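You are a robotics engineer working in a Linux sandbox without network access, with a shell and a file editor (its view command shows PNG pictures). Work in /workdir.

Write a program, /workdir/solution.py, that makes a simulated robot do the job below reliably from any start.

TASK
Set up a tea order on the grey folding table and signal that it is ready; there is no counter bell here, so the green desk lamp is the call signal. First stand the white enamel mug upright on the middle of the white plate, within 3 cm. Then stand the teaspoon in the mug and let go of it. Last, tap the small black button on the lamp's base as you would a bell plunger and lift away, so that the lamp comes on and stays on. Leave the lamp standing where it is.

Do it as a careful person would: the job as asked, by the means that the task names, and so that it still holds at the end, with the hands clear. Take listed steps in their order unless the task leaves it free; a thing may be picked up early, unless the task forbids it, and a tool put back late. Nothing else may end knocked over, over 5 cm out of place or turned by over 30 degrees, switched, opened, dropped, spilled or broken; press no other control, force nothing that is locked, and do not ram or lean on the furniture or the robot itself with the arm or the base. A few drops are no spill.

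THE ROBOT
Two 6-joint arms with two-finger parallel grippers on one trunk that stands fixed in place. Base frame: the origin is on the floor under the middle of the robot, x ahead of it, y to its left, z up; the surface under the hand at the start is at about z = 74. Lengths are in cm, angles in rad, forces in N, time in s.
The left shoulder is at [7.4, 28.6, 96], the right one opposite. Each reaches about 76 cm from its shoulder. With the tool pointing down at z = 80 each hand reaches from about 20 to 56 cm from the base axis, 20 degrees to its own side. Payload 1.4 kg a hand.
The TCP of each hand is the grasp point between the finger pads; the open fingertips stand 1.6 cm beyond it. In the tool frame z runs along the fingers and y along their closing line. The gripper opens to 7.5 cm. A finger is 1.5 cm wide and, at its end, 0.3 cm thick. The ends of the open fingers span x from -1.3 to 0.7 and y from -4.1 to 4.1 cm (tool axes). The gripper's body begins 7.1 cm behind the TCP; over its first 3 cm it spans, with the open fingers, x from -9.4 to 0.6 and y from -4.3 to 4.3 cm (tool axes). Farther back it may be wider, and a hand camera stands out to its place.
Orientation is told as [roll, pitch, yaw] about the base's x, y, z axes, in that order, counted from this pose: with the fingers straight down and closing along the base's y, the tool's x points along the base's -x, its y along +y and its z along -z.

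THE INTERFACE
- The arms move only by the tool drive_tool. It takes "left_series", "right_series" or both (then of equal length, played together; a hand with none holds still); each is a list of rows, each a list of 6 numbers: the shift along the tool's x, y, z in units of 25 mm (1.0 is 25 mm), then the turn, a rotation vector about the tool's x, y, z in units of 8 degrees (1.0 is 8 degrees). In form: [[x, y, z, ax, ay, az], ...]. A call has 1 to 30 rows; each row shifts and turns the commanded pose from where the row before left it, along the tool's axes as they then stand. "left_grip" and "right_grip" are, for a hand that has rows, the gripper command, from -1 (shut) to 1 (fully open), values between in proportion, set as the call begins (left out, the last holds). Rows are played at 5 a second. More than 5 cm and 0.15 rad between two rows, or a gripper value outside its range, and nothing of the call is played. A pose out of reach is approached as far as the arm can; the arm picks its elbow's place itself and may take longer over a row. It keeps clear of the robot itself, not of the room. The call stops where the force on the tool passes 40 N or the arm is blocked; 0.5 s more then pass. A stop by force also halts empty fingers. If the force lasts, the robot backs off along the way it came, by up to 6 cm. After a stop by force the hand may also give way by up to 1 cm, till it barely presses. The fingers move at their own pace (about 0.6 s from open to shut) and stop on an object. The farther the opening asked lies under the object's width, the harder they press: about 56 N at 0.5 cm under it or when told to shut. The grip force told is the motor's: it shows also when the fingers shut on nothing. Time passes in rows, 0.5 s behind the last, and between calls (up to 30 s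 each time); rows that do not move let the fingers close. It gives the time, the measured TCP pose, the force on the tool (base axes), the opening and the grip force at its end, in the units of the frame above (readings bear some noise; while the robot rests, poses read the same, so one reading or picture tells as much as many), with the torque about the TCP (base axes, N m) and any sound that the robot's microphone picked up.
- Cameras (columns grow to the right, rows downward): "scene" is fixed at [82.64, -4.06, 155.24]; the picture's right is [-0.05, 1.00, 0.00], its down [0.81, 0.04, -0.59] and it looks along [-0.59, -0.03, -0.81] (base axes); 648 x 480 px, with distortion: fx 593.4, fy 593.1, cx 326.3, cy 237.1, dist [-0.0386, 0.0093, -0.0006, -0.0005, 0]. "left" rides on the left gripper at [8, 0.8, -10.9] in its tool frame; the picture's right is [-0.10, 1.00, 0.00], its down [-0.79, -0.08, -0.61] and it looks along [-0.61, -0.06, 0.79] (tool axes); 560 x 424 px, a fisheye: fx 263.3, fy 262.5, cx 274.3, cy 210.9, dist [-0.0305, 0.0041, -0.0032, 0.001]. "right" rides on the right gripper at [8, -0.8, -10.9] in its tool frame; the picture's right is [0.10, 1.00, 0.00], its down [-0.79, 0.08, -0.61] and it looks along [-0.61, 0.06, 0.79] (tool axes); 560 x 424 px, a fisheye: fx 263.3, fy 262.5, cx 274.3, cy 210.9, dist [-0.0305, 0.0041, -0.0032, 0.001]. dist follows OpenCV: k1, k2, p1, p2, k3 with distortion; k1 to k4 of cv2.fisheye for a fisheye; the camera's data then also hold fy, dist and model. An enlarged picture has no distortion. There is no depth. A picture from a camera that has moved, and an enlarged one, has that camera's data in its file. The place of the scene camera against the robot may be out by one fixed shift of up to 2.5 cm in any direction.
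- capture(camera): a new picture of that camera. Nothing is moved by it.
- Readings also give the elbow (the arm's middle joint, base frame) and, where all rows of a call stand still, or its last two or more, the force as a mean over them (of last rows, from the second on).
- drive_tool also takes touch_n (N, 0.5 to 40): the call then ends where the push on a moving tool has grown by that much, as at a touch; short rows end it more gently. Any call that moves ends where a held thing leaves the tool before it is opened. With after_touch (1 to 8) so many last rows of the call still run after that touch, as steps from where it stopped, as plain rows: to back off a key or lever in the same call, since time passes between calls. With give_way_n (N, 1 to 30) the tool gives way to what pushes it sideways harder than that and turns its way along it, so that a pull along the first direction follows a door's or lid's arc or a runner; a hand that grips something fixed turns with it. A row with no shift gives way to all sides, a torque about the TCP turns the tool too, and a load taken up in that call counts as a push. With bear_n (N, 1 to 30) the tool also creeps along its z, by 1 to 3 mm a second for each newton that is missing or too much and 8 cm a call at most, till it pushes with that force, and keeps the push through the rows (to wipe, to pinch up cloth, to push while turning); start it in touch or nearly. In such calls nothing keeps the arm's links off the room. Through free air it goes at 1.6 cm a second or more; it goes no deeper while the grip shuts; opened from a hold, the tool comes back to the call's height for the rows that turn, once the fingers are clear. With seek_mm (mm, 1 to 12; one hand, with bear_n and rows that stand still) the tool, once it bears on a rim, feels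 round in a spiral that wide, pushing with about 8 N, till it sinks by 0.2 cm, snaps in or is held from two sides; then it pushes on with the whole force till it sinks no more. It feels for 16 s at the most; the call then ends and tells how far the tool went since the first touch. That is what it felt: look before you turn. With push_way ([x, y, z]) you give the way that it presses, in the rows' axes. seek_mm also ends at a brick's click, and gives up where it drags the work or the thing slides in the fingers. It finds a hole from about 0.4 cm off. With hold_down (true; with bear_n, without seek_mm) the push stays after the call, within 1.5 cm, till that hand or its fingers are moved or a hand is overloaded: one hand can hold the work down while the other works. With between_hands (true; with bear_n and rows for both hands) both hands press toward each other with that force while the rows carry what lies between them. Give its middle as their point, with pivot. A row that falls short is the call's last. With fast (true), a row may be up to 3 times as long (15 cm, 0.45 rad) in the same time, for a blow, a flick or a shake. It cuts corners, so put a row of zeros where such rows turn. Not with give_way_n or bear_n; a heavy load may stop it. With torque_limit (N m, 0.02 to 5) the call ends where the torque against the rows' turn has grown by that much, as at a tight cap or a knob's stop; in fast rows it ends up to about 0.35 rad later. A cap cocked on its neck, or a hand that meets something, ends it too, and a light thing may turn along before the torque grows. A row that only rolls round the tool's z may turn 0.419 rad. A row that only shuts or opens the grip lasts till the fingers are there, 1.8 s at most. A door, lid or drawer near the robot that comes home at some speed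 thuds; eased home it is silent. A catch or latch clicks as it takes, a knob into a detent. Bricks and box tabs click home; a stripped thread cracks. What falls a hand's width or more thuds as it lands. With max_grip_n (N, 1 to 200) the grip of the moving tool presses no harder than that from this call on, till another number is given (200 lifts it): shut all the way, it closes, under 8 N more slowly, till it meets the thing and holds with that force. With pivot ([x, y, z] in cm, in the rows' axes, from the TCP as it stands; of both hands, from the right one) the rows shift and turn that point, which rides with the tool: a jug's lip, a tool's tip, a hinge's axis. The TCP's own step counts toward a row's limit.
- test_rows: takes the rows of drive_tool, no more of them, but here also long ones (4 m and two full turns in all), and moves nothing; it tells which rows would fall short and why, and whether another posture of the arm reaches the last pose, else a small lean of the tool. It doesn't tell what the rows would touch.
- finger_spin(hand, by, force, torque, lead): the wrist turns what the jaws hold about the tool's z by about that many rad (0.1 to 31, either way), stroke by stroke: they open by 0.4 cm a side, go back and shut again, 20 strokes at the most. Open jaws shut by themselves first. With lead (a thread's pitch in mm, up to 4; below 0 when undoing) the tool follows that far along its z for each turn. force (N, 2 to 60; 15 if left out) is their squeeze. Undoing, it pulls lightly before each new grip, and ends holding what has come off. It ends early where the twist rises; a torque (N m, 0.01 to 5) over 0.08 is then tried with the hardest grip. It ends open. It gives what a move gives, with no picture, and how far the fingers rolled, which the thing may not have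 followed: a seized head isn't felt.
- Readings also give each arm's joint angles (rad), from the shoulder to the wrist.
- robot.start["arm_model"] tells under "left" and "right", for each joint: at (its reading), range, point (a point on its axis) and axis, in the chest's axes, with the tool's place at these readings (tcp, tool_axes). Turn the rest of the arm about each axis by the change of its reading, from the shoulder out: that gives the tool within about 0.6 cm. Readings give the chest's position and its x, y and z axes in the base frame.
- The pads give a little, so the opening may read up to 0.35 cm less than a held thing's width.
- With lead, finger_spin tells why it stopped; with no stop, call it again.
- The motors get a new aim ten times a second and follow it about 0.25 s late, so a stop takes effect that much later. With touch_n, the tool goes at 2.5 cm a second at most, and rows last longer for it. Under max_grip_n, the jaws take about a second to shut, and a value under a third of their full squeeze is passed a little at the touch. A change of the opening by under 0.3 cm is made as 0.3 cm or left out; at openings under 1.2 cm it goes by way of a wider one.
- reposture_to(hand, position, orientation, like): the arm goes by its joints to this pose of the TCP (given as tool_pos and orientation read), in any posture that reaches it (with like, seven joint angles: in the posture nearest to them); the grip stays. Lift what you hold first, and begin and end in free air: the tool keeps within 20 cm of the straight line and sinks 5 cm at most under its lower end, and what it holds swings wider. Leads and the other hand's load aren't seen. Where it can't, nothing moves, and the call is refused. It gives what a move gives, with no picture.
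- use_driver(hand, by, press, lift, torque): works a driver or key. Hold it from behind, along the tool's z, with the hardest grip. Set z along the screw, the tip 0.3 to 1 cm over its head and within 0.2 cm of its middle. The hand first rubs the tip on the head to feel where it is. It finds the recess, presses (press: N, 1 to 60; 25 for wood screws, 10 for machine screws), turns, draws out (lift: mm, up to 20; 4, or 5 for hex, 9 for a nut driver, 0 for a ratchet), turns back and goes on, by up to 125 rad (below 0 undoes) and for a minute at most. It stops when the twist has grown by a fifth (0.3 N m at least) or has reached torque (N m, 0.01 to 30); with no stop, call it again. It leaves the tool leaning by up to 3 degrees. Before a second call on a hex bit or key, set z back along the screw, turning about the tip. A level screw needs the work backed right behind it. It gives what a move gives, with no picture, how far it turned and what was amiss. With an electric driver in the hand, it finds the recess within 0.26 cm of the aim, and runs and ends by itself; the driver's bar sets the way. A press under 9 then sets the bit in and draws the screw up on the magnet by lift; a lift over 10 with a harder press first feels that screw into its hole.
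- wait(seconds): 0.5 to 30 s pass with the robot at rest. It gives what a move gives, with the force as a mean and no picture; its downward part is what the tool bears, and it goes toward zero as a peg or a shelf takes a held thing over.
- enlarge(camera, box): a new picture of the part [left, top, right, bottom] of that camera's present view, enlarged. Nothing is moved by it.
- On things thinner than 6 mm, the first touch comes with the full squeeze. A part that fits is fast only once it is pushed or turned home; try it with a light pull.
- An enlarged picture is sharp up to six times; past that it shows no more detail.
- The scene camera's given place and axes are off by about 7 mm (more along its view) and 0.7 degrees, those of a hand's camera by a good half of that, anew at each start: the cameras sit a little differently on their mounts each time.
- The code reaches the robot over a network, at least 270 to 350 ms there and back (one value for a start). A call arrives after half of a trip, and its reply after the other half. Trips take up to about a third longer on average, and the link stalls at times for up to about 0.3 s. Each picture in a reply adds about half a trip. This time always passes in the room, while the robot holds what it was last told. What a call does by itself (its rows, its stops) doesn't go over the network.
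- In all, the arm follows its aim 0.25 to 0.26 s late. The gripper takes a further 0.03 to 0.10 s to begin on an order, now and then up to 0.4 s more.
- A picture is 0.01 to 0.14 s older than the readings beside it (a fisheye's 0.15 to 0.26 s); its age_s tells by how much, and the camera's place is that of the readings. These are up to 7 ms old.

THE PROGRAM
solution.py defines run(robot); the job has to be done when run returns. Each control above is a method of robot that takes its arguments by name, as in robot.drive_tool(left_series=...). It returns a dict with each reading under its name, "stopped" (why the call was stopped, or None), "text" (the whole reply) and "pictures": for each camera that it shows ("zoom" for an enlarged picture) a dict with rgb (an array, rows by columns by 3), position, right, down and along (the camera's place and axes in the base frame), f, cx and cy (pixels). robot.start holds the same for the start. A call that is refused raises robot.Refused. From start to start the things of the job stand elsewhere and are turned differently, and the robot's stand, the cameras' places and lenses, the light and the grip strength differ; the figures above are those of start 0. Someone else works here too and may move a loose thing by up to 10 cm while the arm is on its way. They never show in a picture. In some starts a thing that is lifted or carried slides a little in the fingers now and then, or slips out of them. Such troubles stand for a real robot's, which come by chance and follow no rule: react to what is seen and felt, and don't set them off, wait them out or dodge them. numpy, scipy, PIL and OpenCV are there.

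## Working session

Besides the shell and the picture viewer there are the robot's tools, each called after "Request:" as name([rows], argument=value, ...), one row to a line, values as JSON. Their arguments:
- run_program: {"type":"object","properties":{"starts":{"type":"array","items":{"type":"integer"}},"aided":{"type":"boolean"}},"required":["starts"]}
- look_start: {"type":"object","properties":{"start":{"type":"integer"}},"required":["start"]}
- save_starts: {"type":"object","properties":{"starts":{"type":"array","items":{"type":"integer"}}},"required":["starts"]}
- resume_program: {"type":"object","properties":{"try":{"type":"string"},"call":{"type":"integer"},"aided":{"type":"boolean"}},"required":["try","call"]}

Start 0 reads:
t: 0.0
left_tool_pos: [26.78, 5.69, 101.19]
left_orientation: [0.0, -0.007, -0.003]
left_contact_force: [0.1, 0.2, 0.1]
left_wrist_torque: [-0.01, -0.02, -0.02]
left_opening: 7.5
left_finger_force: 0.1
left_joint angles: [0.771, 0.307, 0.0, 1.342, 1.487, 1.576, 0.766]
left_elbow: [13.2, 22.99, 121.2]
right_tool_pos: [33.75, -25.32, 101.16]
right_orientation: [0.007, -0.005, -0.002]
right_contact_force: [0.2, -0.2, -0.2]
right_wrist_torque: [-0.01, 0.0, -0.03]
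right_opening: 7.5
right_finger_force: 0.1
right_joint angles: [0.141, 0.204, 0.0, 1.475, 1.457, 1.566, 0.143]
right_elbow: [13.29, -29.01, 121.89]
chest position: [-0.0, 0.0, 96.0]
chest axes: [[1.0, -0.0002, 0.0], [0.0002, 1.0, 0.0], [0.0, 0.0, 1.0]]
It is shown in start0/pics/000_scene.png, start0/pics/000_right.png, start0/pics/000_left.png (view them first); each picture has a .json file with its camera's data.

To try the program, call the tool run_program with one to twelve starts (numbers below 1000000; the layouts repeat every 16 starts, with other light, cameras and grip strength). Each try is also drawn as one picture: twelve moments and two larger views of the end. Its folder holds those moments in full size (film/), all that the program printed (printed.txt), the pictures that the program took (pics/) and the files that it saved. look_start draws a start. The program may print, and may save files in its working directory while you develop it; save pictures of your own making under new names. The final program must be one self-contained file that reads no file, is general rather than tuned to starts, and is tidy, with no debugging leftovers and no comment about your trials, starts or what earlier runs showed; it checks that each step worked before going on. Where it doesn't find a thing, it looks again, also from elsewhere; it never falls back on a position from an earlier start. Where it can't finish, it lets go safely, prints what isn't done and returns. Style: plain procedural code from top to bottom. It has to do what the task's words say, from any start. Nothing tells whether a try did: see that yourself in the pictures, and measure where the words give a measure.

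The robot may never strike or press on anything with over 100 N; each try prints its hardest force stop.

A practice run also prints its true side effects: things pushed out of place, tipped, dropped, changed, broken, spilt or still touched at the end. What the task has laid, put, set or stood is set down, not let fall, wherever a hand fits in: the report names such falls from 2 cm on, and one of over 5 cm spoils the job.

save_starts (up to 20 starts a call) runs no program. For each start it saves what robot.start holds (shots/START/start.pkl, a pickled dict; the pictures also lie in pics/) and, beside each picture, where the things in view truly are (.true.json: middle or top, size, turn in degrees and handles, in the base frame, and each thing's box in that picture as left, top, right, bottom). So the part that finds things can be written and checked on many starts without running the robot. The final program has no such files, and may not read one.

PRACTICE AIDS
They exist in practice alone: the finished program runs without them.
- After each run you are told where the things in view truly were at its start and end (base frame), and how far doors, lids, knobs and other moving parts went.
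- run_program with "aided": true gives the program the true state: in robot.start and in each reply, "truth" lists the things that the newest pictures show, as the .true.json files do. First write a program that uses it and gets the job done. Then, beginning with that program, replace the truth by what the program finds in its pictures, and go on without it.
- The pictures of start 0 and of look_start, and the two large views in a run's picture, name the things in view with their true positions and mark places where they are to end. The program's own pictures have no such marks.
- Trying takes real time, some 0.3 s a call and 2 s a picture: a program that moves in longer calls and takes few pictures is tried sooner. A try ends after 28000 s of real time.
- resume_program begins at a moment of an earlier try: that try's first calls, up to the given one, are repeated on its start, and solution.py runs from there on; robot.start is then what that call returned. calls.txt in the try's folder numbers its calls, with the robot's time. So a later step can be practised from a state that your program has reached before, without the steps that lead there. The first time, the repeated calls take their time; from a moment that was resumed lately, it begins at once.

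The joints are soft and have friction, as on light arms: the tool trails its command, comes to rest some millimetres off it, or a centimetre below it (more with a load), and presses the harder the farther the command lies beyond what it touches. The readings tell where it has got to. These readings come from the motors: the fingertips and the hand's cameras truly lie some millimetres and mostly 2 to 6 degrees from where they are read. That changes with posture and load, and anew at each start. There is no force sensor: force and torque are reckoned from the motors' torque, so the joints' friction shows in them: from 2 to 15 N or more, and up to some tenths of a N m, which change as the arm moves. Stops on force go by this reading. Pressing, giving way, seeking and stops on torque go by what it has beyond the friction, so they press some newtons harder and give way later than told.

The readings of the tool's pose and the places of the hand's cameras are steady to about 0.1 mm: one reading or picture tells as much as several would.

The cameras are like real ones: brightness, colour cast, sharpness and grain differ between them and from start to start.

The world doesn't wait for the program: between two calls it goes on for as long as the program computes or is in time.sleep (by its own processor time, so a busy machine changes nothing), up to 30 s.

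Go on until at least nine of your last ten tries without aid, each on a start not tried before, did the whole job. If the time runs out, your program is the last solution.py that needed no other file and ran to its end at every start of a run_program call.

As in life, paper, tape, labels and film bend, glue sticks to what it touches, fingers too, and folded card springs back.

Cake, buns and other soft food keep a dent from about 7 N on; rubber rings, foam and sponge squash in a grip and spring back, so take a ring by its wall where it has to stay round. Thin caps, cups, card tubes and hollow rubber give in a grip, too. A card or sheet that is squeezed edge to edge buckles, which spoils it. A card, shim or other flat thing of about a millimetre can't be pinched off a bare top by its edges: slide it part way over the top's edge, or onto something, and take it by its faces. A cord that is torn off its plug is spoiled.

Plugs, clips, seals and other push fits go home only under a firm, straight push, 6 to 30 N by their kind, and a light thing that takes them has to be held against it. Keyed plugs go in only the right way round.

```bash
cd /workdir; ls -laR . | head -50; cat start0/pics/*.json; nproc; free -g; python3 -c "import cv2, scipy, numpy; print(cv2.__version__, scipy.__version__, numpy.__version__)"; pip list 2>/dev/null
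```

```text
.:
total 16
drwxr-xr-x  4 agent agent 4096 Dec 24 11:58 .
drwxr-xr-x 22 root  root  4096 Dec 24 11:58 ..
drwxr-xr-x  2 agent agent 4096 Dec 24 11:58 pics
drwxr-xr-x  3 agent agent 4096 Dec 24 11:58 start0

./pics:
total 8
drwxr-xr-x 2 agent agent 4096 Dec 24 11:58 .
drwxr-xr-x 4 agent agent 4096 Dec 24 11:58 ..

./start0:
total 12
drwxr-xr-x 3 agent agent 4096 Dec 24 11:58 .
drwxr-xr-x 4 agent agent 4096 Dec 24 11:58 ..
drwxr-xr-x 2 agent agent 4096 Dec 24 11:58 pics

./start0/pics:
total 996
drwxr-xr-x 2 agent agent   4096 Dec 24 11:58 .
drwxr-xr-x 3 agent agent   4096 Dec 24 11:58 ..
-rw-r--r-- 1 agent agent    270 Jan  1  1970 000_left.json
-rw-r--r-- 1 agent agent 283989 Jan  1  1970 000_left.png
-rw-r--r-- 1 agent agent    272 Jan  1  1970 000_right.json
-rw-r--r-- 1 agent agent 277704 Jan  1  1970 000_right.png
-rw-r--r-- 1 agent agent    273 Jan  1  1970 000_scene.json
-rw-r--r-- 1 agent agent 430520 Jan  1  1970 000_scene.png
{"position": [18.71, 6.54, 112.03], "right": [0.101, 0.9949, -0.0003], "down": [0.7821, -0.0792, 0.6182], "along": [0.615, -0.0627, -0.786], "f": 263.3, "cx": 274.3, "cy": 210.9, "fy": 262.5, "dist": [-0.0305, 0.0041, -0.0032, 0.001], "model": "fisheye", "age_s": 0.213}{"position": [25.66, -26.15, 112.08], "right": [-0.0971, 0.9952, 0.0062], "down": [0.7841, 0.0727, 0.6164], "along": [0.613, 0.0646, -0.7875], "f": 263.3, "cx": 274.3, "cy": 210.9, "fy": 262.5, "dist": [-0.0305, 0.0041, -0.0032, 0.001], "model": "fisheye", "age_s": 0.221}{"position": [82.64, -4.06, 155.24], "right": [-0.0451, 0.999, 0.0], "down": [0.8052, 0.0364, -0.592], "along": [-0.5913, -0.0267, -0.806], "f": 593.4, "cx": 326.3, "cy": 237.1, "fy": 593.1, "dist": [-0.0386, 0.0093, -0.0006, -0.0005, 0], "model": "radial", "age_s": 0.051}2
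               total        used        free      shared  buff/cache   available
Mem:               3           0           3           0           0           3
Swap:              0           0           0
4.12.0 1.16.1 2.3.5
```

View /workdir/start0/pics/000_scene.png

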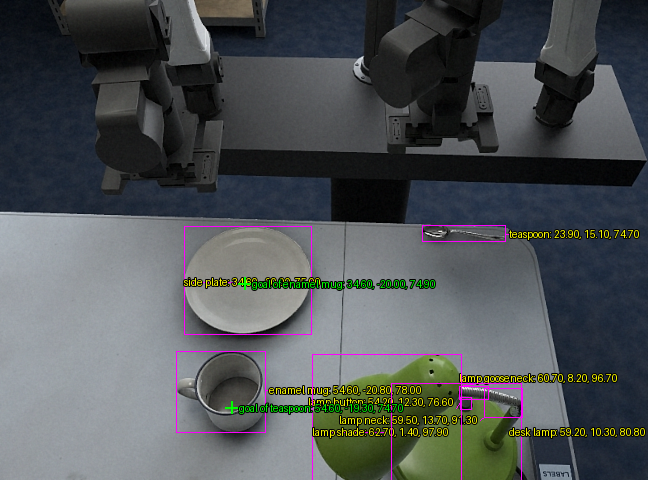

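View /workdir/start0/pics/000_right.png

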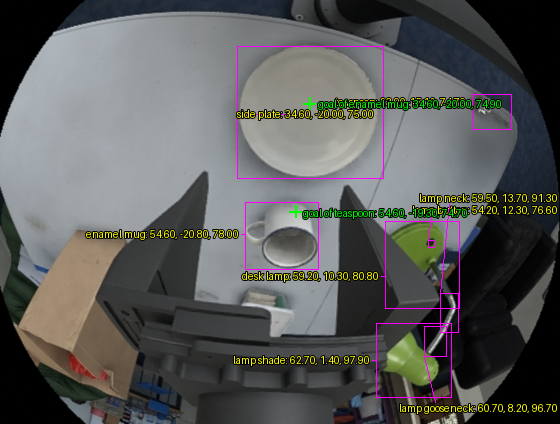

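View /workdir/start0/pics/000_left.png

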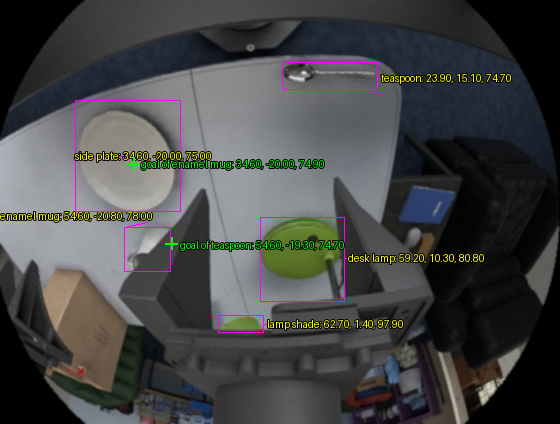

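Request:
save_starts(starts=[0,1,2,3,4,5,6,7,8,9,10,11,12,13,14,15,16,17,18,19])

```text
shots/0: start.pkl, pics/000_scene.true.json, pics/000_right.true.json, pics/000_left.true.json
shots/1: start.pkl, pics/000_scene.true.json, pics/000_right.true.json, pics/000_left.true.json
shots/2: start.pkl, pics/000_scene.true.json, pics/000_right.true.json, pics/000_left.true.json
shots/3: start.pkl, pics/000_scene.true.json, pics/000_right.true.json, pics/000_left.true.json
shots/4: start.pkl, pics/000_scene.true.json, pics/000_right.true.json, pics/000_left.true.json
shots/5: start.pkl, pics/000_scene.true.json, pics/000_right.true.json, pics/000_left.true.json
shots/6: start.pkl, pics/000_scene.true.json, pics/000_right.true.json, pics/000_left.true.json
shots/7: start.pkl, pics/000_scene.true.json, pics/000_right.true.json, pics/000_left.true.json
shots/8: start.pkl, pics/000_scene.true.json, pics/000_right.true.json, pics/000_left.true.json
shots/9: start.pkl, pics/000_scene.true.json, pics/000_right.true.json, pics/000_left.true.json
shots/10: start.pkl, pics/000_scene.true.json, pics/000_right.true.json, pics/000_left.true.json
shots/11: start.pkl, pics/000_scene.true.json, pics/000_right.true.json, pics/000_left.true.json
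shots/12: start.pkl, pics/000_scene.true.json, pics/000_right.true.json, pics/000_left.true.json
shots/13: start.pkl, pics/000_scene.true.json, pics/000_right.true.json, pics/000_left.true.json
shots/14: start.pkl, pics/000_scene.true.json, pics/000_right.true.json, pics/000_left.true.json
shots/15: start.pkl, pics/000_scene.true.json, pics/000_right.true.json, pics/000_left.true.json
shots/16: start.pkl, pics/000_scene.true.json, pics/000_right.true.json, pics/000_left.true.json
shots/17: start.pkl, pics/000_scene.true.json, pics/000_right.true.json, pics/000_left.true.json
shots/18: start.pkl, pics/000_scene.true.json, pics/000_right.true.json, pics/000_left.true.json
shots/19: start.pkl, pics/000_scene.true.json, pics/000_right.true.json, pics/000_left.true.json
```

```bash
cd /workdir; ls shots/0 shots/0/pics; cat shots/0/pics/000_scene.true.json; echo; python3 -c "
import pickle,pprint
s=pickle.load(open('shots/0/start.pkl','rb'))
for k,v in s.items():
    if k=='pictures':
        for c,p in v.items(): print(c,{a:(b if a!='rgb' else b.shape) for a,b in p.items()})
    else: print(k, pprint.pformat(v,width=160))
"
python3 -c "
import cv2,numpy as np
for g in range(4):
    ims=[cv2.imread(f'shots/{i}/pics/000_scene.png') for i in range(4*g,4*g+4)]
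    for j,im in enumerate(ims): cv2.putText(im,str(4*g+j),(5,30),0,1,(0,255,255),2)
    cv2.imwrite(f'pics/m{g}.png',np.vstack([np.hstack(ims[:2]),np.hstack(ims[2:])]))
"
```

```text
shots/0:
pics
start.pkl

shots/0/pics:
000_left.json
000_left.png
000_left.true.json
000_right.json
000_right.png
000_right.true.json
000_scene.json
000_scene.png
000_scene.true.json
{"time_s": 0.0, "things": [{"name": "enamel mug", "centre": [54.6, -20.8, 78.0], "size": [11.8, 8.6, 8.0], "yaw": -90.0, "tilt": 0, "foot_top_z": [74.0, 82.0], "handles": [[54.6, -26.5, 79.1]], "box": [176, 351, 265, 432]}, {"name": "side plate", "centre": [34.6, -20.0, 75.0], "size": [20.0, 19.7, 2.0], "yaw": -73.0, "tilt": 0, "foot_top_z": [74.0, 76.0], "box": [184, 226, 311, 334]}, {"name": "teaspoon", "centre": [23.9, 15.1, 74.7], "size": [14.0, 2.9, 1.4], "yaw": -93.0, "tilt": 0, "foot_top_z": [74.0, 75.4], "handles": [[24.0, 17.0, 74.7]], "box": [422, 225, 505, 241]}, {"name": "lamp button", "centre": [54.2, 12.3, 76.6], "handles": [[54.2, 12.3, 77.0]], "moves": "slides", "axis": [0.0, 0.0, -1.0], "now": -0.0, "shut_open": [0.0, 0.3], "box": [460, 397, 471, 409]}, {"name": "lamp gooseneck", "centre": [60.7, 8.2, 96.7], "moves": "turns", "axis": [0.0, 0.0, 1.0], "pivot": [60.0, 10.6, 94.8], "now": -0.0, "shut_open": [-70.0, 70.0], "box": [459, 386, 488, 399]}, {"name": "lamp neck", "centre": [59.5, 13.7, 91.3], "moves": "turns", "axis": [1.0, 0.0, 0.0], "pivot": [59.2, 15.7, 87.5], "now": 0.2, "shut_open": [-35.0, 30.0], "box": [484, 388, 522, 417]}, {"name": "lamp shade", "centre": [62.7, 1.4, 97.9], "handles": [[62.1, 3.5, 100.7]], "moves": "turns", "axis": [1.0, 0.0, 0.0], "pivot": [61.4, 5.7, 98.6], "now": 0.0, "shut_open": [-50.0, 40.0], "box": [312, 354, 461, 483]}, {"name": "desk lamp", "centre": [59.2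, 10.3, 80.8], "size": [17.6, 17.6, 13.5], "yaw": -90.0, "tilt": 0, "foot_top_z": [74.0, 87.5], "box": [391, 383, 521, 483]}]}
stopped None
text ('t: 0.0\n'
 'left_tool_pos: [26.78, 5.69, 101.19]\n'
 'left_orientation: [0.0, -0.007, -0.003]\n'
 'left_contact_force: [0.1, 0.2, 0.1]\n'
 'left_wrist_torque: [-0.01, -0.02, -0.02]\n'
 'left_opening: 7.5\n'
 'left_finger_force: 0.1\n'
 'left_joint angles: [0.771, 0.307, 0.0, 1.342, 1.487, 1.576, 0.766]\n'
 'left_elbow: [13.2, 22.99, 121.2]\n'
 'right_tool_pos: [33.75, -25.32, 101.16]\n'
 'right_orientation: [0.007, -0.005, -0.002]\n'
 'right_contact_force: [0.2, -0.2, -0.2]\n'
 'right_wrist_torque: [-0.01, 0.0, -0.03]\n'
 'right_opening: 7.5\n'
 'right_finger_force: 0.1\n'
 'right_joint angles: [0.141, 0.204, 0.0, 1.475, 1.457, 1.566, 0.143]\n'
 'right_elbow: [13.29, -29.01, 121.89]\n'
 'chest position: [-0.0, 0.0, 96.0]\n'
 'chest axes: [[1.0, -0.0002, 0.0], [0.0002, 1.0, 0.0], [0.0, 0.0, 1.0]]')
t 0.0
left_tool_pos [26.78, 5.69, 101.19]
left_orientation [0.0, -0.007, -0.003]
left_contact_force [0.1, 0.2, 0.1]
left_wrist_torque [-0.01, -0.02, -0.02]
left_opening 7.5
left_finger_force 0.1
left_joint angles [0.771, 0.307, 0.0, 1.342, 1.487, 1.576, 0.766]
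left_elbow [13.2, 22.99, 121.2]
right_tool_pos [33.75, -25.32, 101.16]
right_orientation [0.007, -0.005, -0.002]
right_contact_force [0.2, -0.2, -0.2]
right_wrist_torque [-0.01, 0.0, -0.03]
right_opening 7.5
right_finger_force 0.1
right_joint angles [0.141, 0.204, 0.0, 1.475, 1.457, 1.566, 0.143]
right_elbow [13.29, -29.01, 121.89]
chest position [-0.0, 0.0, 96.0]
chest axes [[1.0, -0.0002, 0.0], [0.0002, 1.0, 0.0], [0.0, 0.0, 1.0]]
scene {'position': array([ 82.64,  -4.06, 155.24]), 'right': array([-0.0451,  0.999 ,  0.    ]), 'down': array([ 0.8052,  0.0364, -0.592 ]), 'along': array([-0.5913, -0.0267, -0.806 ]), 'f': 593.4, 'cx': 326.3, 'cy': 237.1, 'fy': 593.1, 'dist': array([-0.0386,  0.0093, -0.0006, -0.0005,  0.    ]), 'model': 'radial', 'age_s': 0.051, 'rgb': (480, 648, 3)}
right {'position': array([ 25.66, -26.15, 112.08]), 'right': array([-0.0971,  0.9952,  0.0062]), 'down': array([0.7841, 0.0727, 0.6164]), 'along': array([ 0.613 ,  0.0646, -0.7875]), 'f': 263.3, 'cx': 274.3, 'cy': 210.9, 'fy': 262.5, 'dist': array([-0.0305,  0.0041, -0.0032,  0.001 ]), 'model': 'fisheye', 'age_s': 0.221, 'rgb': (424, 560, 3)}
left {'position': array([ 18.71,   6.54, 112.03]), 'right': array([ 1.010e-01,  9.949e-01, -3.000e-04]), 'down': array([ 0.7821, -0.0792,  0.6182]), 'along': array([ 0.615 , -0.0627, -0.786 ]), 'f': 263.3, 'cx': 274.3, 'cy': 210.9, 'fy': 262.5, 'dist': array([-0.0305,  0.0041, -0.0032,  0.001 ]), 'model': 'fisheye', 'age_s': 0.213, 'rgb': (424, 560, 3)}
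arm_model {'left': {'at': [0.77074, 0.30665, 0.0, 1.34163, 1.48702, 1.57568, 0.76672],
          'axis': [[0.0, 0.0, -1.0],
                   [0.6967, 0.7174, 0.0],
                   [0.0, 0.0, 0.0],
                   [0.6967, 0.7174, 0.0],
                   [0.6967, 0.7174, 0.0],
                   [0.7173, -0.6967, 0.0062],
                   [-0.0078, 0.0008, 1.0]],
          'point': [[6.0, 30.0, -4.09],
                    [7.43, 28.6, 0.0],
                    [7.43, 28.6, 0.0],
                    [13.15, 23.05, 25.17],
                    [31.01, 5.71, 29.25],
                    [33.87, 2.93, 21.88],
                    [31.07, 5.68, 18.32]],
          'range': [[-2.58309, 3.01942], [-1.53589, 2.05949], [0.0, 0.0], [0.03491, 3.05433], [-1.53589, 1.53589], [0.03491, 3.10669], [-2.05949, 2.05949]],
          'slides': [False, False, False, False, False, False, False],
          'tcp': [26.77, 5.68, 5.19],
          'tool_axes': [[-1.0, 0.0041, -0.0078], [0.0041, 1.0, -0.0008], [0.0078, -0.0008, -1.0]]},
 'right': {'at': [0.14155, 0.20385, 0.0, 1.47411, 1.45787, 1.56469, 0.14259],
           'axis': [[0.0, 0.0, 1.0],
                    [-0.141, 0.99, 0.0],
                    [0.0, 0.0, 0.0],
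                    [-0.141, 0.99, 0.0],
                    [-0.141, 0.99, 0.0],
                    [-0.99, -0.141, -0.0058],
                    [0.0049, 0.0068, -1.0]],
           'point': [[6.0, -30.0, -4.09],
                     [7.98, -29.72, 0.0],
                     [7.98, -29.72, 0.0],
                     [13.27, -28.96, 25.85],
                     [38.02, -25.44, 29.2],
                     [41.98, -24.88, 21.82],
                     [38.08, -25.41, 18.27]],
           'range': [[-2.58309, 3.01942], [-1.53589, 2.05949], [0.0, 0.0], [0.03491, 3.05433], [-1.53589, 1.53589], [0.03491, 3.10669], [-2.05949, 2.05949]],
           'slides': [False, False, False, False, False, False, False],
           'tcp': [33.75, -25.31, 5.15],
           'tool_axes': [[-1.0, 0.0011, -0.0049], [0.0011, 1.0, 0.0068], [0.0049, 0.0068, -1.0]]}}
```

View /workdir/pics/m0.png

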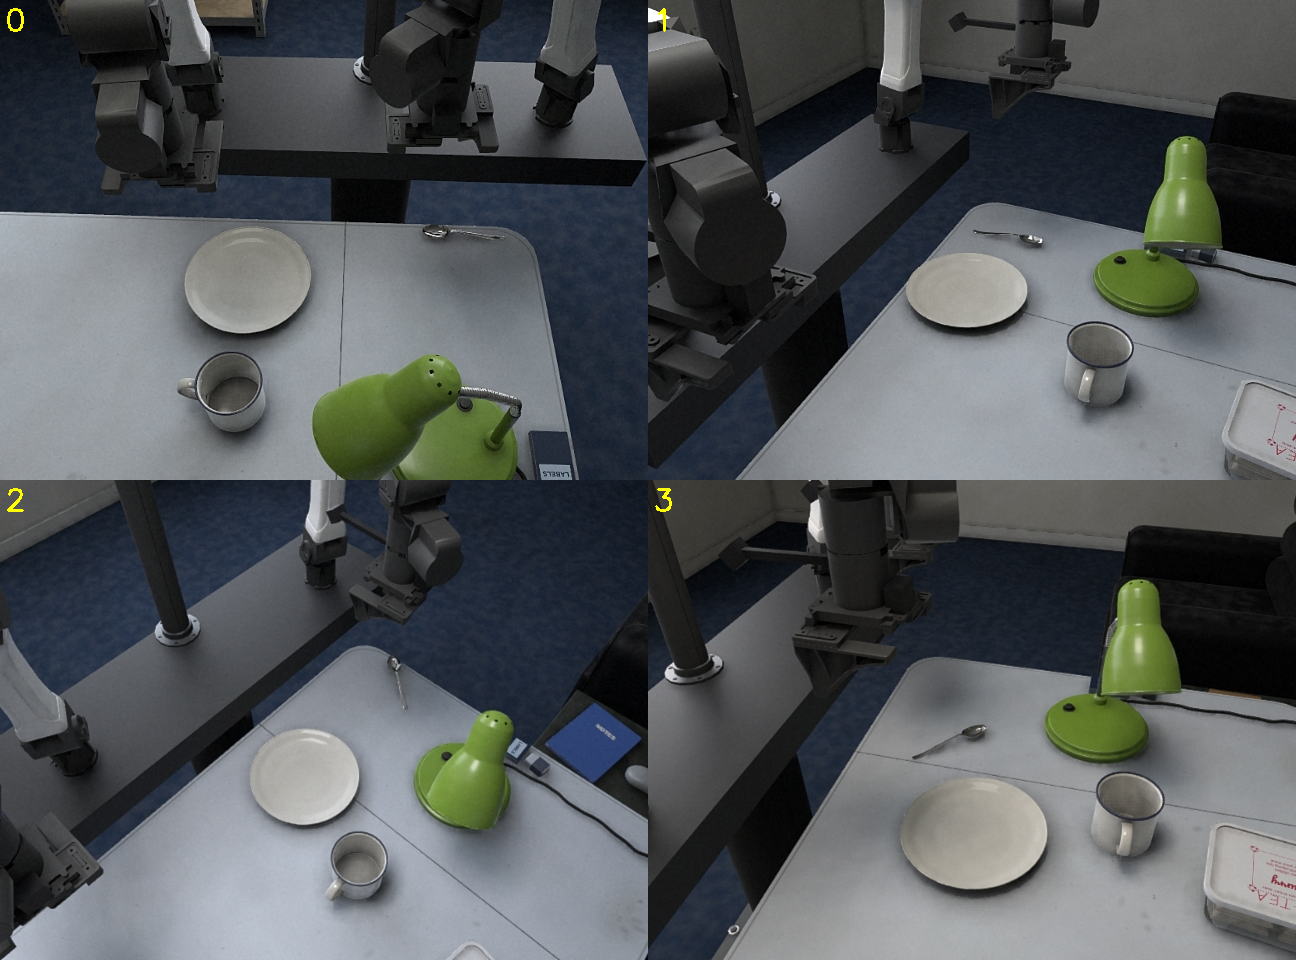

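View /workdir/pics/m1.png

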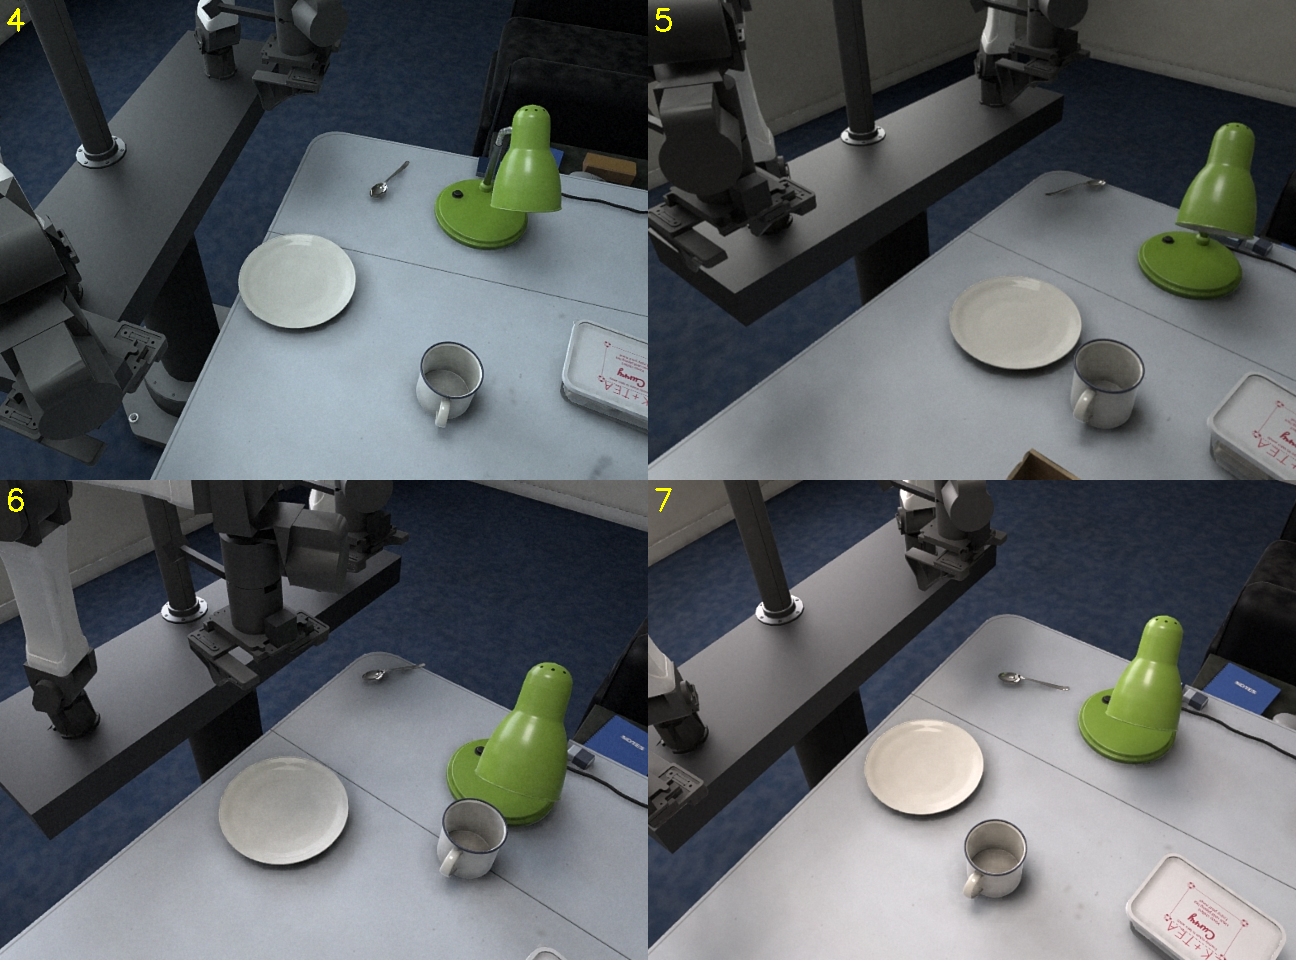

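View /workdir/pics/m2.png

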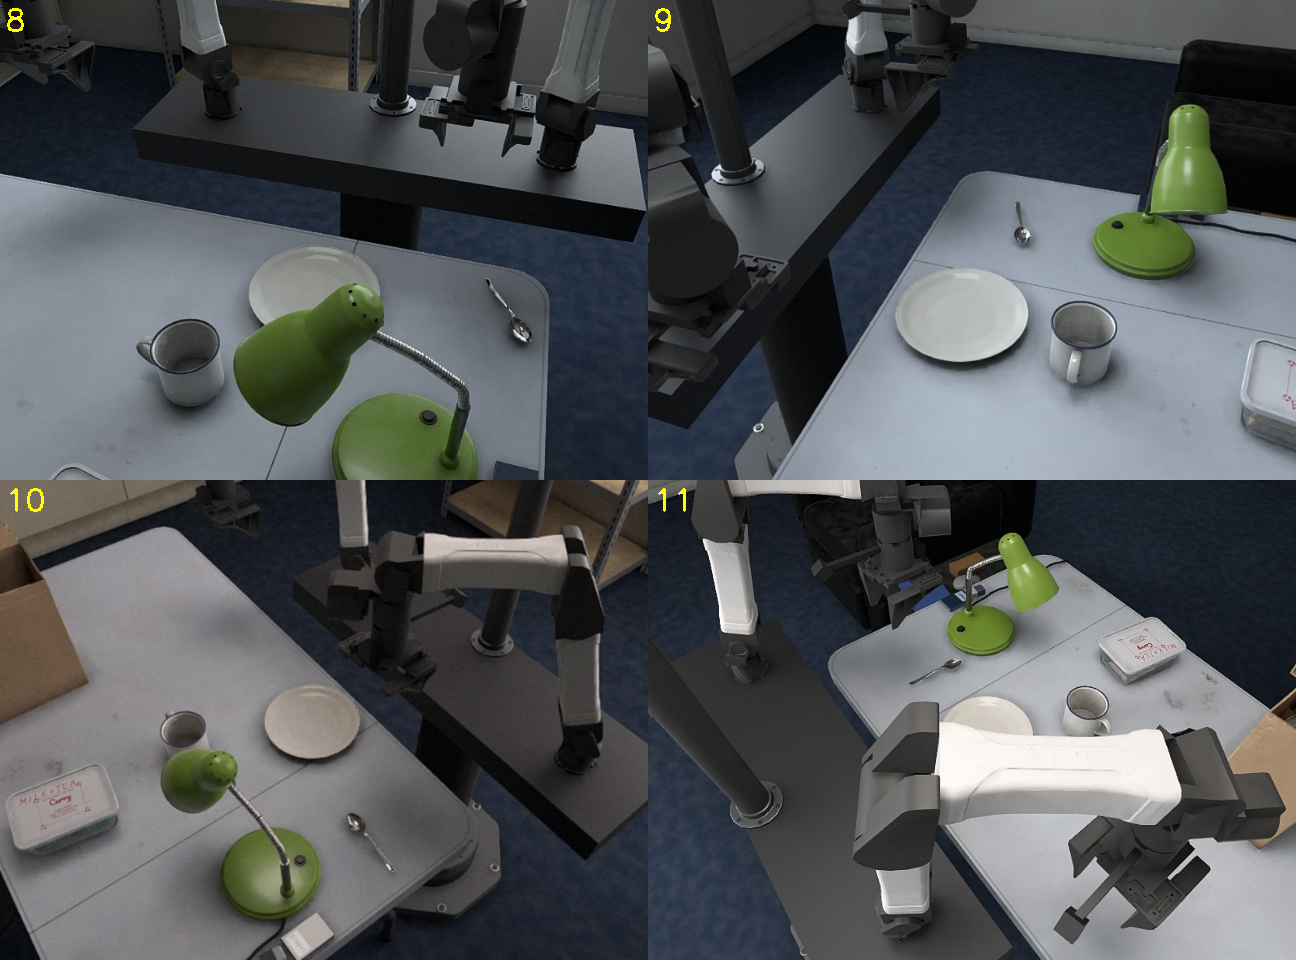

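View /workdir/pics/m3.png

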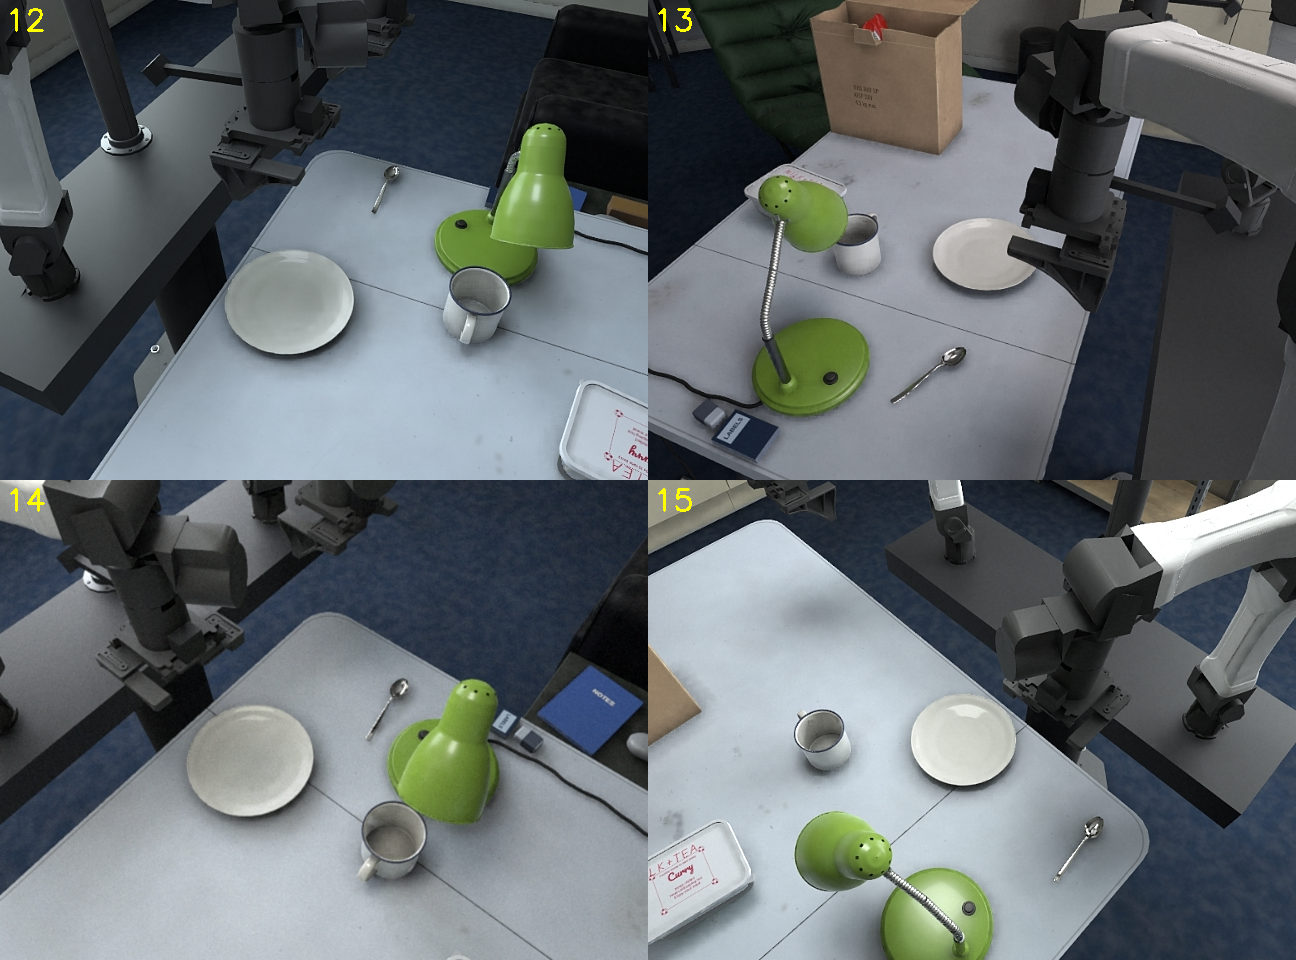

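```bash
cd /workdir; python3 -c "
import json,pickle
for i in range(20):
    T={}
    for c in ['left','right','scene']:
        for t in json.load(open(f'shots/{i}/pics/000_{c}.true.json'))['things']: T[t['name']]=t
    s=pickle.load(open(f'shots/{i}/start.pkl','rb'))
    print('==',i,s['left_tool_pos'],s['right_tool_pos'],s['chest position'],s['pictures']['scene']['position'],s['pictures']['scene']['along'])
    for n,t in T.items():
        if n in('lamp gooseneck','lamp neck'): continue
        print('   ',n,t['centre'],t.get('size',''),t.get('yaw',''),t.get('handles',''), t.get('foot_top_z','') if n=='enamel mug' else '')
"
```

```text
== 0 [26.78, 5.69, 101.19] [33.75, -25.32, 101.16] [-0.0, 0.0, 96.0] [ 82.64  -4.06 155.24] [-0.5913 -0.0267 -0.806 ]
    enamel mug [54.6, -20.8, 78.0] [11.8, 8.6, 8.0] -90.0 [[54.6, -26.5, 79.1]] [74.0, 82.0]
    side plate [34.6, -20.0, 75.0] [20.0, 19.7, 2.0] -73.0  
    teaspoon [23.9, 15.1, 74.7] [14.0, 2.9, 1.4] -93.0 [[24.0, 17.0, 74.7]] 
    lamp button [54.2, 12.3, 76.6]   [[54.2, 12.3, 77.0]] 
    lamp shade [62.7, 1.4, 97.9]   [[62.1, 3.5, 100.7]] 
    desk lamp [59.2, 10.3, 80.8] [17.6, 17.6, 13.5] -90.0  
== 1 [31.26, 24.2, 101.13] [28.6, -42.57, 100.86] [-0.0, 0.01, 96.0] [ 66.17 -70.26 139.29] [-0.3288  0.7698 -0.5471]
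    enamel mug [56.9, -7.5, 78.0] [11.8, 8.6, 8.0] -90.0 [[56.9, -13.2, 79.1]] [74.0, 82.0]
    side plate [32.6, 5.2, 75.0] [20.0, 19.7, 2.0] -151.0  
    teaspoon [32.4, 24.4, 74.7] [14.0, 2.9, 1.4] 2.0 [[30.5, 24.3, 74.7]] 
    lamp button [54.2, 22.3, 76.6]   [[54.2, 22.3, 77.0]] 
    lamp shade [62.7, 11.4, 97.9]   [[62.1, 13.5, 100.7]] 
    desk lamp [59.2, 20.3, 80.8] [17.6, 17.6, 13.5] -90.0  
    packet of labels [60.8, 33.6, 74.6] [5.0, 7.5, 1.2] -90.0  
== 2 [27.95, 18.24, 101.11] [27.75, -44.08, 100.77] [-0.01, 0.01, 96.02] [ 68.8  -37.47 163.53] [-0.3871  0.4334 -0.8138]
    enamel mug [50.8, -11.9, 78.0] [11.8, 8.6, 8.0] -90.0 [[50.8, -17.6, 79.1]] [74.0, 82.0]
    side plate [31.9, -2.9, 75.0] [20.0, 19.7, 2.0] -170.0  
    teaspoon [30.8, 26.8, 74.7] [14.0, 2.9, 1.4] 140.0 [[32.3, 25.6, 74.7]] 
    lamp button [49.2, 17.3, 76.6]   [[49.2, 17.3, 77.0]] 
    lamp shade [57.7, 6.4, 97.9]   [[57.1, 8.5, 100.7]] 
    desk lamp [54.2, 15.3, 80.8] [17.6, 17.6, 13.5] -90.0  
    packet of labels [55.8, 28.6, 74.6] [5.0, 7.5, 1.2] -90.0  
    pencil eraser [62.5, 28.1, 74.8] [2.6, 4.2, 1.7] -98.0  
== 3 [26.06, 8.43, 101.14] [29.91, -15.46, 101.46] [0.01, -0.0, 96.0] [ 57.51 -63.58 135.32] [-0.1873  0.7673 -0.6133]
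    enamel mug [64.5, -9.0, 78.0] [11.8, 8.6, 8.0] -90.0 [[64.5, -14.7, 79.1]] [74.0, 82.0]
    side plate [44.8, -12.8, 75.0] [20.0, 19.7, 2.0] -88.0  
    teaspoon [36.1, 5.5, 74.7] [14.0, 2.9, 1.4] 46.0 [[34.8, 4.1, 74.7]] 
    lamp button [54.2, 17.3, 76.6]   [[54.2, 17.3, 77.0]] 
    lamp shade [62.7, 6.4, 97.9]   [[62.1, 8.5, 100.7]] 
    desk lamp [59.2, 15.3, 80.8] [17.6, 17.6, 13.5] -90.0  
== 4 [26.53, 6.73, 101.2] [24.65, -47.6, 100.94] [-0.0, 0.01, 95.99] [ 56.21 -65.49 155.49] [-0.1849  0.6245 -0.7589]
    enamel mug [63.0, -24.6, 78.0] [11.8, 8.6, 8.0] -90.0 [[63.0, -30.3, 79.1]] [74.0, 82.0]
    side plate [35.7, -10.0, 75.0] [20.0, 19.7, 2.0] 104.0  
    teaspoon [45.7, 19.8, 74.7] [14.0, 2.9, 1.4] -110.0 [[46.4, 21.6, 74.7]] 
    lamp button [59.2, 17.3, 76.6]   [[59.2, 17.3, 77.0]] 
    lamp shade [67.7, 6.4, 97.9]   [[67.1, 8.5, 100.7]] 
== 5 [26.12, 7.71, 101.21] [25.44, -47.17, 100.91] [-0.0, -0.01, 96.0] [ 77.61 -69.84 139.61] [-0.4998  0.6332 -0.591 ]
    enamel mug [60.8, -21.6, 78.0] [11.8, 8.6, 8.0] -90.0 [[60.8, -27.3, 79.1]] [74.0, 82.0]
    side plate [43.5, -15.4, 75.0] [20.0, 19.7, 2.0] -98.0  
    teaspoon [30.7, 25.4, 74.7] [14.0, 2.9, 1.4] 55.0 [[29.6, 23.8, 74.7]] 
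    lamp button [54.2, 17.3, 76.6]   [[54.2, 17.3, 77.0]] 
    lamp shade [62.7, 6.4, 97.9]   [[62.1, 8.5, 100.7]] 
    desk lamp [59.2, 15.3, 80.8] [17.6, 17.6, 13.5] -90.0  
== 6 [25.78, 9.29, 101.14] [30.13, -15.14, 101.52] [-0.02, 0.0, 96.01] [ 72.49 -47.86 144.53] [-0.4426  0.5326 -0.7214]
    enamel mug [61.3, -6.4, 78.0] [11.8, 8.6, 8.0] -90.0 [[61.3, -12.1, 79.1]] [74.0, 82.0]
    side plate [35.9, -16.4, 75.0] [20.0, 19.7, 2.0] 106.0  
    teaspoon [30.2, 21.9, 74.7] [14.0, 2.9, 1.4] -119.0 [[31.1, 23.6, 74.7]] 
    lamp button [54.2, 12.3, 76.6]   [[54.2, 12.3, 77.0]] 
    lamp shade [62.7, 1.4, 97.9]   [[62.1, 3.5, 100.7]] 
    desk lamp [59.2, 10.3, 80.8] [17.6, 17.6, 13.5] -90.0  
== 7 [25.6, 9.33, 101.18] [26.01, -46.16, 101.01] [0.01, -0.0, 96.01] [ 74.   -54.42 156.08] [-0.3705  0.5539 -0.7456]
    enamel mug [54.8, -18.8, 78.0] [11.8, 8.6, 8.0] -90.0 [[54.8, -24.5, 79.1]] [74.0, 82.0]
    side plate [34.8, -8.0, 75.0] [20.0, 19.7, 2.0] 63.0  
    teaspoon [39.8, 20.3, 74.7] [14.0, 2.9, 1.4] -158.0 [[41.6, 21.0, 74.7]] 
    lamp button [54.2, 22.3, 76.6]   [[54.2, 22.3, 77.0]] 
    lamp shade [62.7, 11.4, 97.9]   [[62.1, 13.5, 100.7]] 
    desk lamp [59.2, 20.3, 80.8] [17.6, 17.6, 13.5] -90.0  
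== 8 [28.46, 17.32, 101.04] [26.96, -45.08, 100.81] [0.01, 0.01, 96.01] [ 99.43  16.78 144.4 ] [-0.7206 -0.2214 -0.657 ]
    enamel mug [55.9, -15.7, 78.0] [11.8, 8.6, 8.0] -90.0 [[55.9, -21.4, 79.1]] [74.0, 82.0]
    side plate [36.6, -3.0, 75.0] [20.0, 19.7, 2.0] 97.0  
    teaspoon [31.3, 25.5, 74.7] [14.0, 2.9, 1.4] 30.0 [[29.6, 24.5, 74.7]] 
    lamp button [54.2, 17.3, 76.6]   [[54.2, 17.3, 77.0]] 
    lamp shade [62.7, 6.4, 97.9]   [[62.1, 8.5, 100.7]] 
    desk lamp [59.2, 15.3, 80.8] [17.6, 17.6, 13.5] -90.0  
    packet of labels [60.8, 28.6, 74.6] [5.0, 7.5, 1.2] -90.0  
== 9 [25.7, 9.05, 101.1] [25.51, -46.77, 100.94] [0.02, -0.01, 95.99] [ 60.67 -74.77 143.19] [-0.2421  0.7614 -0.6014]
    enamel mug [58.1, -15.7, 78.0] [11.8, 8.6, 8.0] -90.0 [[58.1, -21.4, 79.1]] [74.0, 82.0]
    side plate [39.7, -11.1, 75.0] [20.0, 19.7, 2.0] 97.0  
    teaspoon [41.9, 15.6, 74.7] [14.0, 2.9, 1.4] -72.0 [[41.3, 17.4, 74.7]] 
    lamp button [59.2, 17.3, 76.6]   [[59.2, 17.3, 77.0]] 
    lamp shade [67.7, 6.4, 97.9]   [[67.1, 8.5, 100.7]] 
== 10 [26.86, 5.25, 101.19] [24.13, -48.66, 100.98] [-0.01, 0.02, 96.02] [ 82.91  55.86 178.01] [-0.3881 -0.5127 -0.7659]
    enamel mug [57.5, -23.3, 78.0] [11.8, 8.6, 8.0] -90.0 [[57.5, -29.0, 79.1]] [74.0, 82.0]
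    side plate [33.3, -12.5, 75.0] [20.0, 19.7, 2.0] 116.0  
    teaspoon [41.3, 16.4, 74.7] [14.0, 2.9, 1.4] -93.0 [[41.4, 18.3, 74.7]] 
    lamp button [54.2, 12.3, 76.6]   [[54.2, 12.3, 77.0]] 
    lamp shade [62.7, 1.4, 97.9]   [[62.1, 3.5, 100.7]] 
    desk lamp [59.2, 10.3, 80.8] [17.6, 17.6, 13.5] -90.0  
== 11 [30.75, 13.15, 101.17] [26.29, -46.55, 100.93] [0.02, -0.0, 96.01] [  5.35 -50.52 160.85] [ 0.3518  0.4817 -0.8026]
    enamel mug [59.3, -17.6, 78.0] [11.8, 8.6, 8.0] -90.0 [[59.3, -23.3, 79.1]] [74.0, 82.0]
    side plate [40.2, -6.5, 75.0] [20.0, 19.7, 2.0] 111.0  
    teaspoon [41.8, 15.5, 74.7] [14.0, 2.9, 1.4] -7.0 [[39.9, 15.7, 74.7]] 
    lamp button [54.2, 22.3, 76.6]   [[54.2, 22.3, 77.0]] 
    lamp shade [62.7, 11.4, 97.9]   [[62.1, 13.5, 100.7]] 
    desk lamp [59.2, 20.3, 80.8] [17.6, 17.6, 13.5] -90.0  
    packet of labels [60.8, 33.6, 74.6] [5.0, 7.5, 1.2] -90.0  
== 12 [29.81, 15.11, 101.14] [30.12, -15.17, 101.44] [0.0, 0.01, 96.01] [ 56.9  -55.62 143.61] [-0.2664  0.6363 -0.724 ]
    enamel mug [59.9, -7.0, 78.0] [11.8, 8.6, 8.0] -90.0 [[59.9, -12.7, 79.1]] [74.0, 82.0]
    side plate [33.2, -13.5, 75.0] [20.0, 19.7, 2.0] 131.0  
    teaspoon [38.3, 17.9, 74.7] [14.0, 2.9, 1.4] 91.0 [[38.3, 16.0, 74.7]] 
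    lamp button [54.2, 12.3, 76.6]   [[54.2, 12.3, 77.0]] 
    lamp shade [62.7, 1.4, 97.9]   [[62.1, 3.5, 100.7]] 
    desk lamp [59.2, 10.3, 80.8] [17.6, 17.6, 13.5] -90.0  
    packet of labels [60.8, 23.6, 74.6] [5.0, 7.5, 1.2] -90.0  
== 13 [25.84, 8.42, 101.18] [25.64, -46.57, 103.25] [-0.01, 0.01, 96.0] [ 24.8   48.81 141.12] [ 0.2802 -0.7001 -0.6567]
    enamel mug [69.7, -9.4, 78.0] [11.8, 8.6, 8.0] -90.0 [[69.7, -15.1, 79.1]] [74.0, 82.0]
    side plate [47.7, -17.2, 75.0] [20.0, 19.7, 2.0] 18.0  
    teaspoon [46.6, 10.4, 74.7] [14.0, 2.9, 1.4] -119.0 [[47.5, 12.1, 74.7]] 
    lamp button [59.2, 17.3, 76.6]   [[59.2, 17.3, 77.0]] 
    lamp shade [67.7, 6.4, 97.9]   [[67.1, 8.5, 100.7]] 
== 14 [29.42, 15.61, 101.17] [30.08, -14.07, 101.11] [0.01, -0.01, 96.0] [ 70.69 -32.81 153.48] [-0.3503  0.4247 -0.8348]
    enamel mug [60.6, -7.6, 78.0] [11.8, 8.6, 8.0] -90.0 [[60.6, -13.3, 79.1]] [74.0, 82.0]
    side plate [34.9, -7.9, 75.0] [20.0, 19.7, 2.0] 24.0  
    teaspoon [45.8, 13.8, 74.7] [14.0, 2.9, 1.4] 98.0 [[46.1, 11.9, 74.7]] 
    lamp button [54.2, 12.3, 76.6]   [[54.2, 12.3, 77.0]] 
    lamp shade [62.7, 1.4, 97.9]   [[62.1, 3.5, 100.7]] 
    desk lamp [59.2, 10.3, 80.8] [17.6, 17.6, 13.5] -90.0  
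    packet of labels [60.8, 23.6, 74.6] [5.0, 7.5, 1.2] -90.0  
== 15 [28.28, 17.29, 101.1] [27.45, -45.14, 100.89] [0.02, -0.02, 95.99] [ 65.82  35.87 159.14] [-0.3881 -0.3807 -0.8393]
    enamel mug [52.9, -18.5, 78.0] [11.8, 8.6, 8.0] -90.0 [[52.9, -24.2, 79.1]] [74.0, 82.0]
    side plate [33.3, -0.7, 75.0] [20.0, 19.7, 2.0] -67.0  
    teaspoon [34.0, 28.1, 74.7] [14.0, 2.9, 1.4] -174.0 [[35.9, 28.3, 74.7]] 
    lamp button [54.2, 22.3, 76.6]   [[54.2, 22.3, 77.0]] 
    lamp shade [62.7, 11.4, 97.9]   [[62.1, 13.5, 100.7]] 
    desk lamp [59.2, 20.3, 80.8] [17.6, 17.6, 13.5] -90.0  
== 16 [26.59, 6.66, 101.17] [23.66, -49.26, 101.08] [0.0, 0.01, 96.01] [108.91  -0.23 181.7 ] [-0.6293 -0.0537 -0.7753]
    enamel mug [54.6, -20.8, 78.0] [11.8, 8.6, 8.0] -90.0 [[54.6, -26.5, 79.1]] [74.0, 82.0]
    side plate [34.6, -20.0, 75.0] [20.0, 19.7, 2.0] -73.0  
    teaspoon [23.9, 15.1, 74.7] [14.0, 2.9, 1.4] -93.0 [[24.0, 17.0, 74.7]] 
    lamp button [54.2, 12.3, 76.6]   [[54.2, 12.3, 77.0]] 
    lamp shade [62.7, 1.4, 97.9]   [[62.1, 3.5, 100.7]] 
    desk lamp [59.2, 10.3, 80.8] [17.6, 17.6, 13.5] -90.0  
== 17 [28.76, 16.89, 101.12] [28.73, -42.68, 100.8] [0.0, -0.0, 95.99] [ 69.5   43.54 148.68] [-0.4172 -0.4846 -0.7688]
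    enamel mug [56.9, -7.5, 78.0] [11.8, 8.6, 8.0] -90.0 [[56.9, -13.2, 79.1]] [74.0, 82.0]
    side plate [32.6, 5.2, 75.0] [20.0, 19.7, 2.0] -151.0  
    teaspoon [32.4, 24.4, 74.7] [14.0, 2.9, 1.4] 2.0 [[30.5, 24.3, 74.7]] 
    lamp button [54.2, 22.3, 76.6]   [[54.2, 22.3, 77.0]] 
    lamp shade [62.7, 11.4, 97.9]   [[62.1, 13.5, 100.7]] 
    desk lamp [59.2, 20.3, 80.8] [17.6, 17.6, 13.5] -90.0  
    packet of labels [60.8, 33.6, 74.6] [5.0, 7.5, 1.2] -90.0  
== 18 [29.21, 15.98, 101.18] [27.78, -44.09, 100.78] [0.01, 0.01, 96.0] [ 47.52 -63.06 155.4 ] [-0.1943  0.6779 -0.709 ]
    enamel mug [50.8, -11.9, 78.0] [11.8, 8.6, 8.0] -90.0 [[50.8, -17.6, 79.1]] [74.0, 82.0]
    side plate [31.9, -2.9, 75.0] [20.0, 19.7, 2.0] -170.0  
    teaspoon [30.8, 26.8, 74.7] [14.0, 2.9, 1.4] 140.0 [[32.3, 25.6, 74.7]] 
    lamp button [49.2, 17.3, 76.6]   [[49.2, 17.3, 77.0]] 
    lamp shade [57.7, 6.4, 97.9]   [[57.1, 8.5, 100.7]] 
    desk lamp [54.2, 15.3, 80.8] [17.6, 17.6, 13.5] -90.0  
    packet of labels [55.8, 28.6, 74.6] [5.0, 7.5, 1.2] -90.0  
    pencil eraser [62.5, 28.1, 74.8] [2.6, 4.2, 1.7] -98.0  
== 19 [25.42, 10.32, 101.13] [30.79, -12.9, 101.15] [0.01, -0.01, 96.01] [ 66.26 -49.11 147.92] [-0.2923  0.5647 -0.7718]
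    enamel mug [64.5, -9.0, 78.0] [11.8, 8.6, 8.0] -90.0 [[64.5, -14.7, 79.1]] [74.0, 82.0]
    side plate [44.8, -12.8, 75.0] [20.0, 19.7, 2.0] -88.0  
    teaspoon [36.1, 5.5, 74.7] [14.0, 2.9, 1.4] 46.0 [[34.8, 4.1, 74.7]] 
    lamp button [54.2, 17.3, 76.6]   [[54.2, 17.3, 77.0]] 
    lamp shade [62.7, 6.4, 97.9]   [[62.1, 8.5, 100.7]] 
    desk lamp [59.2, 15.3, 80.8] [17.6, 17.6, 13.5] -90.0  
```

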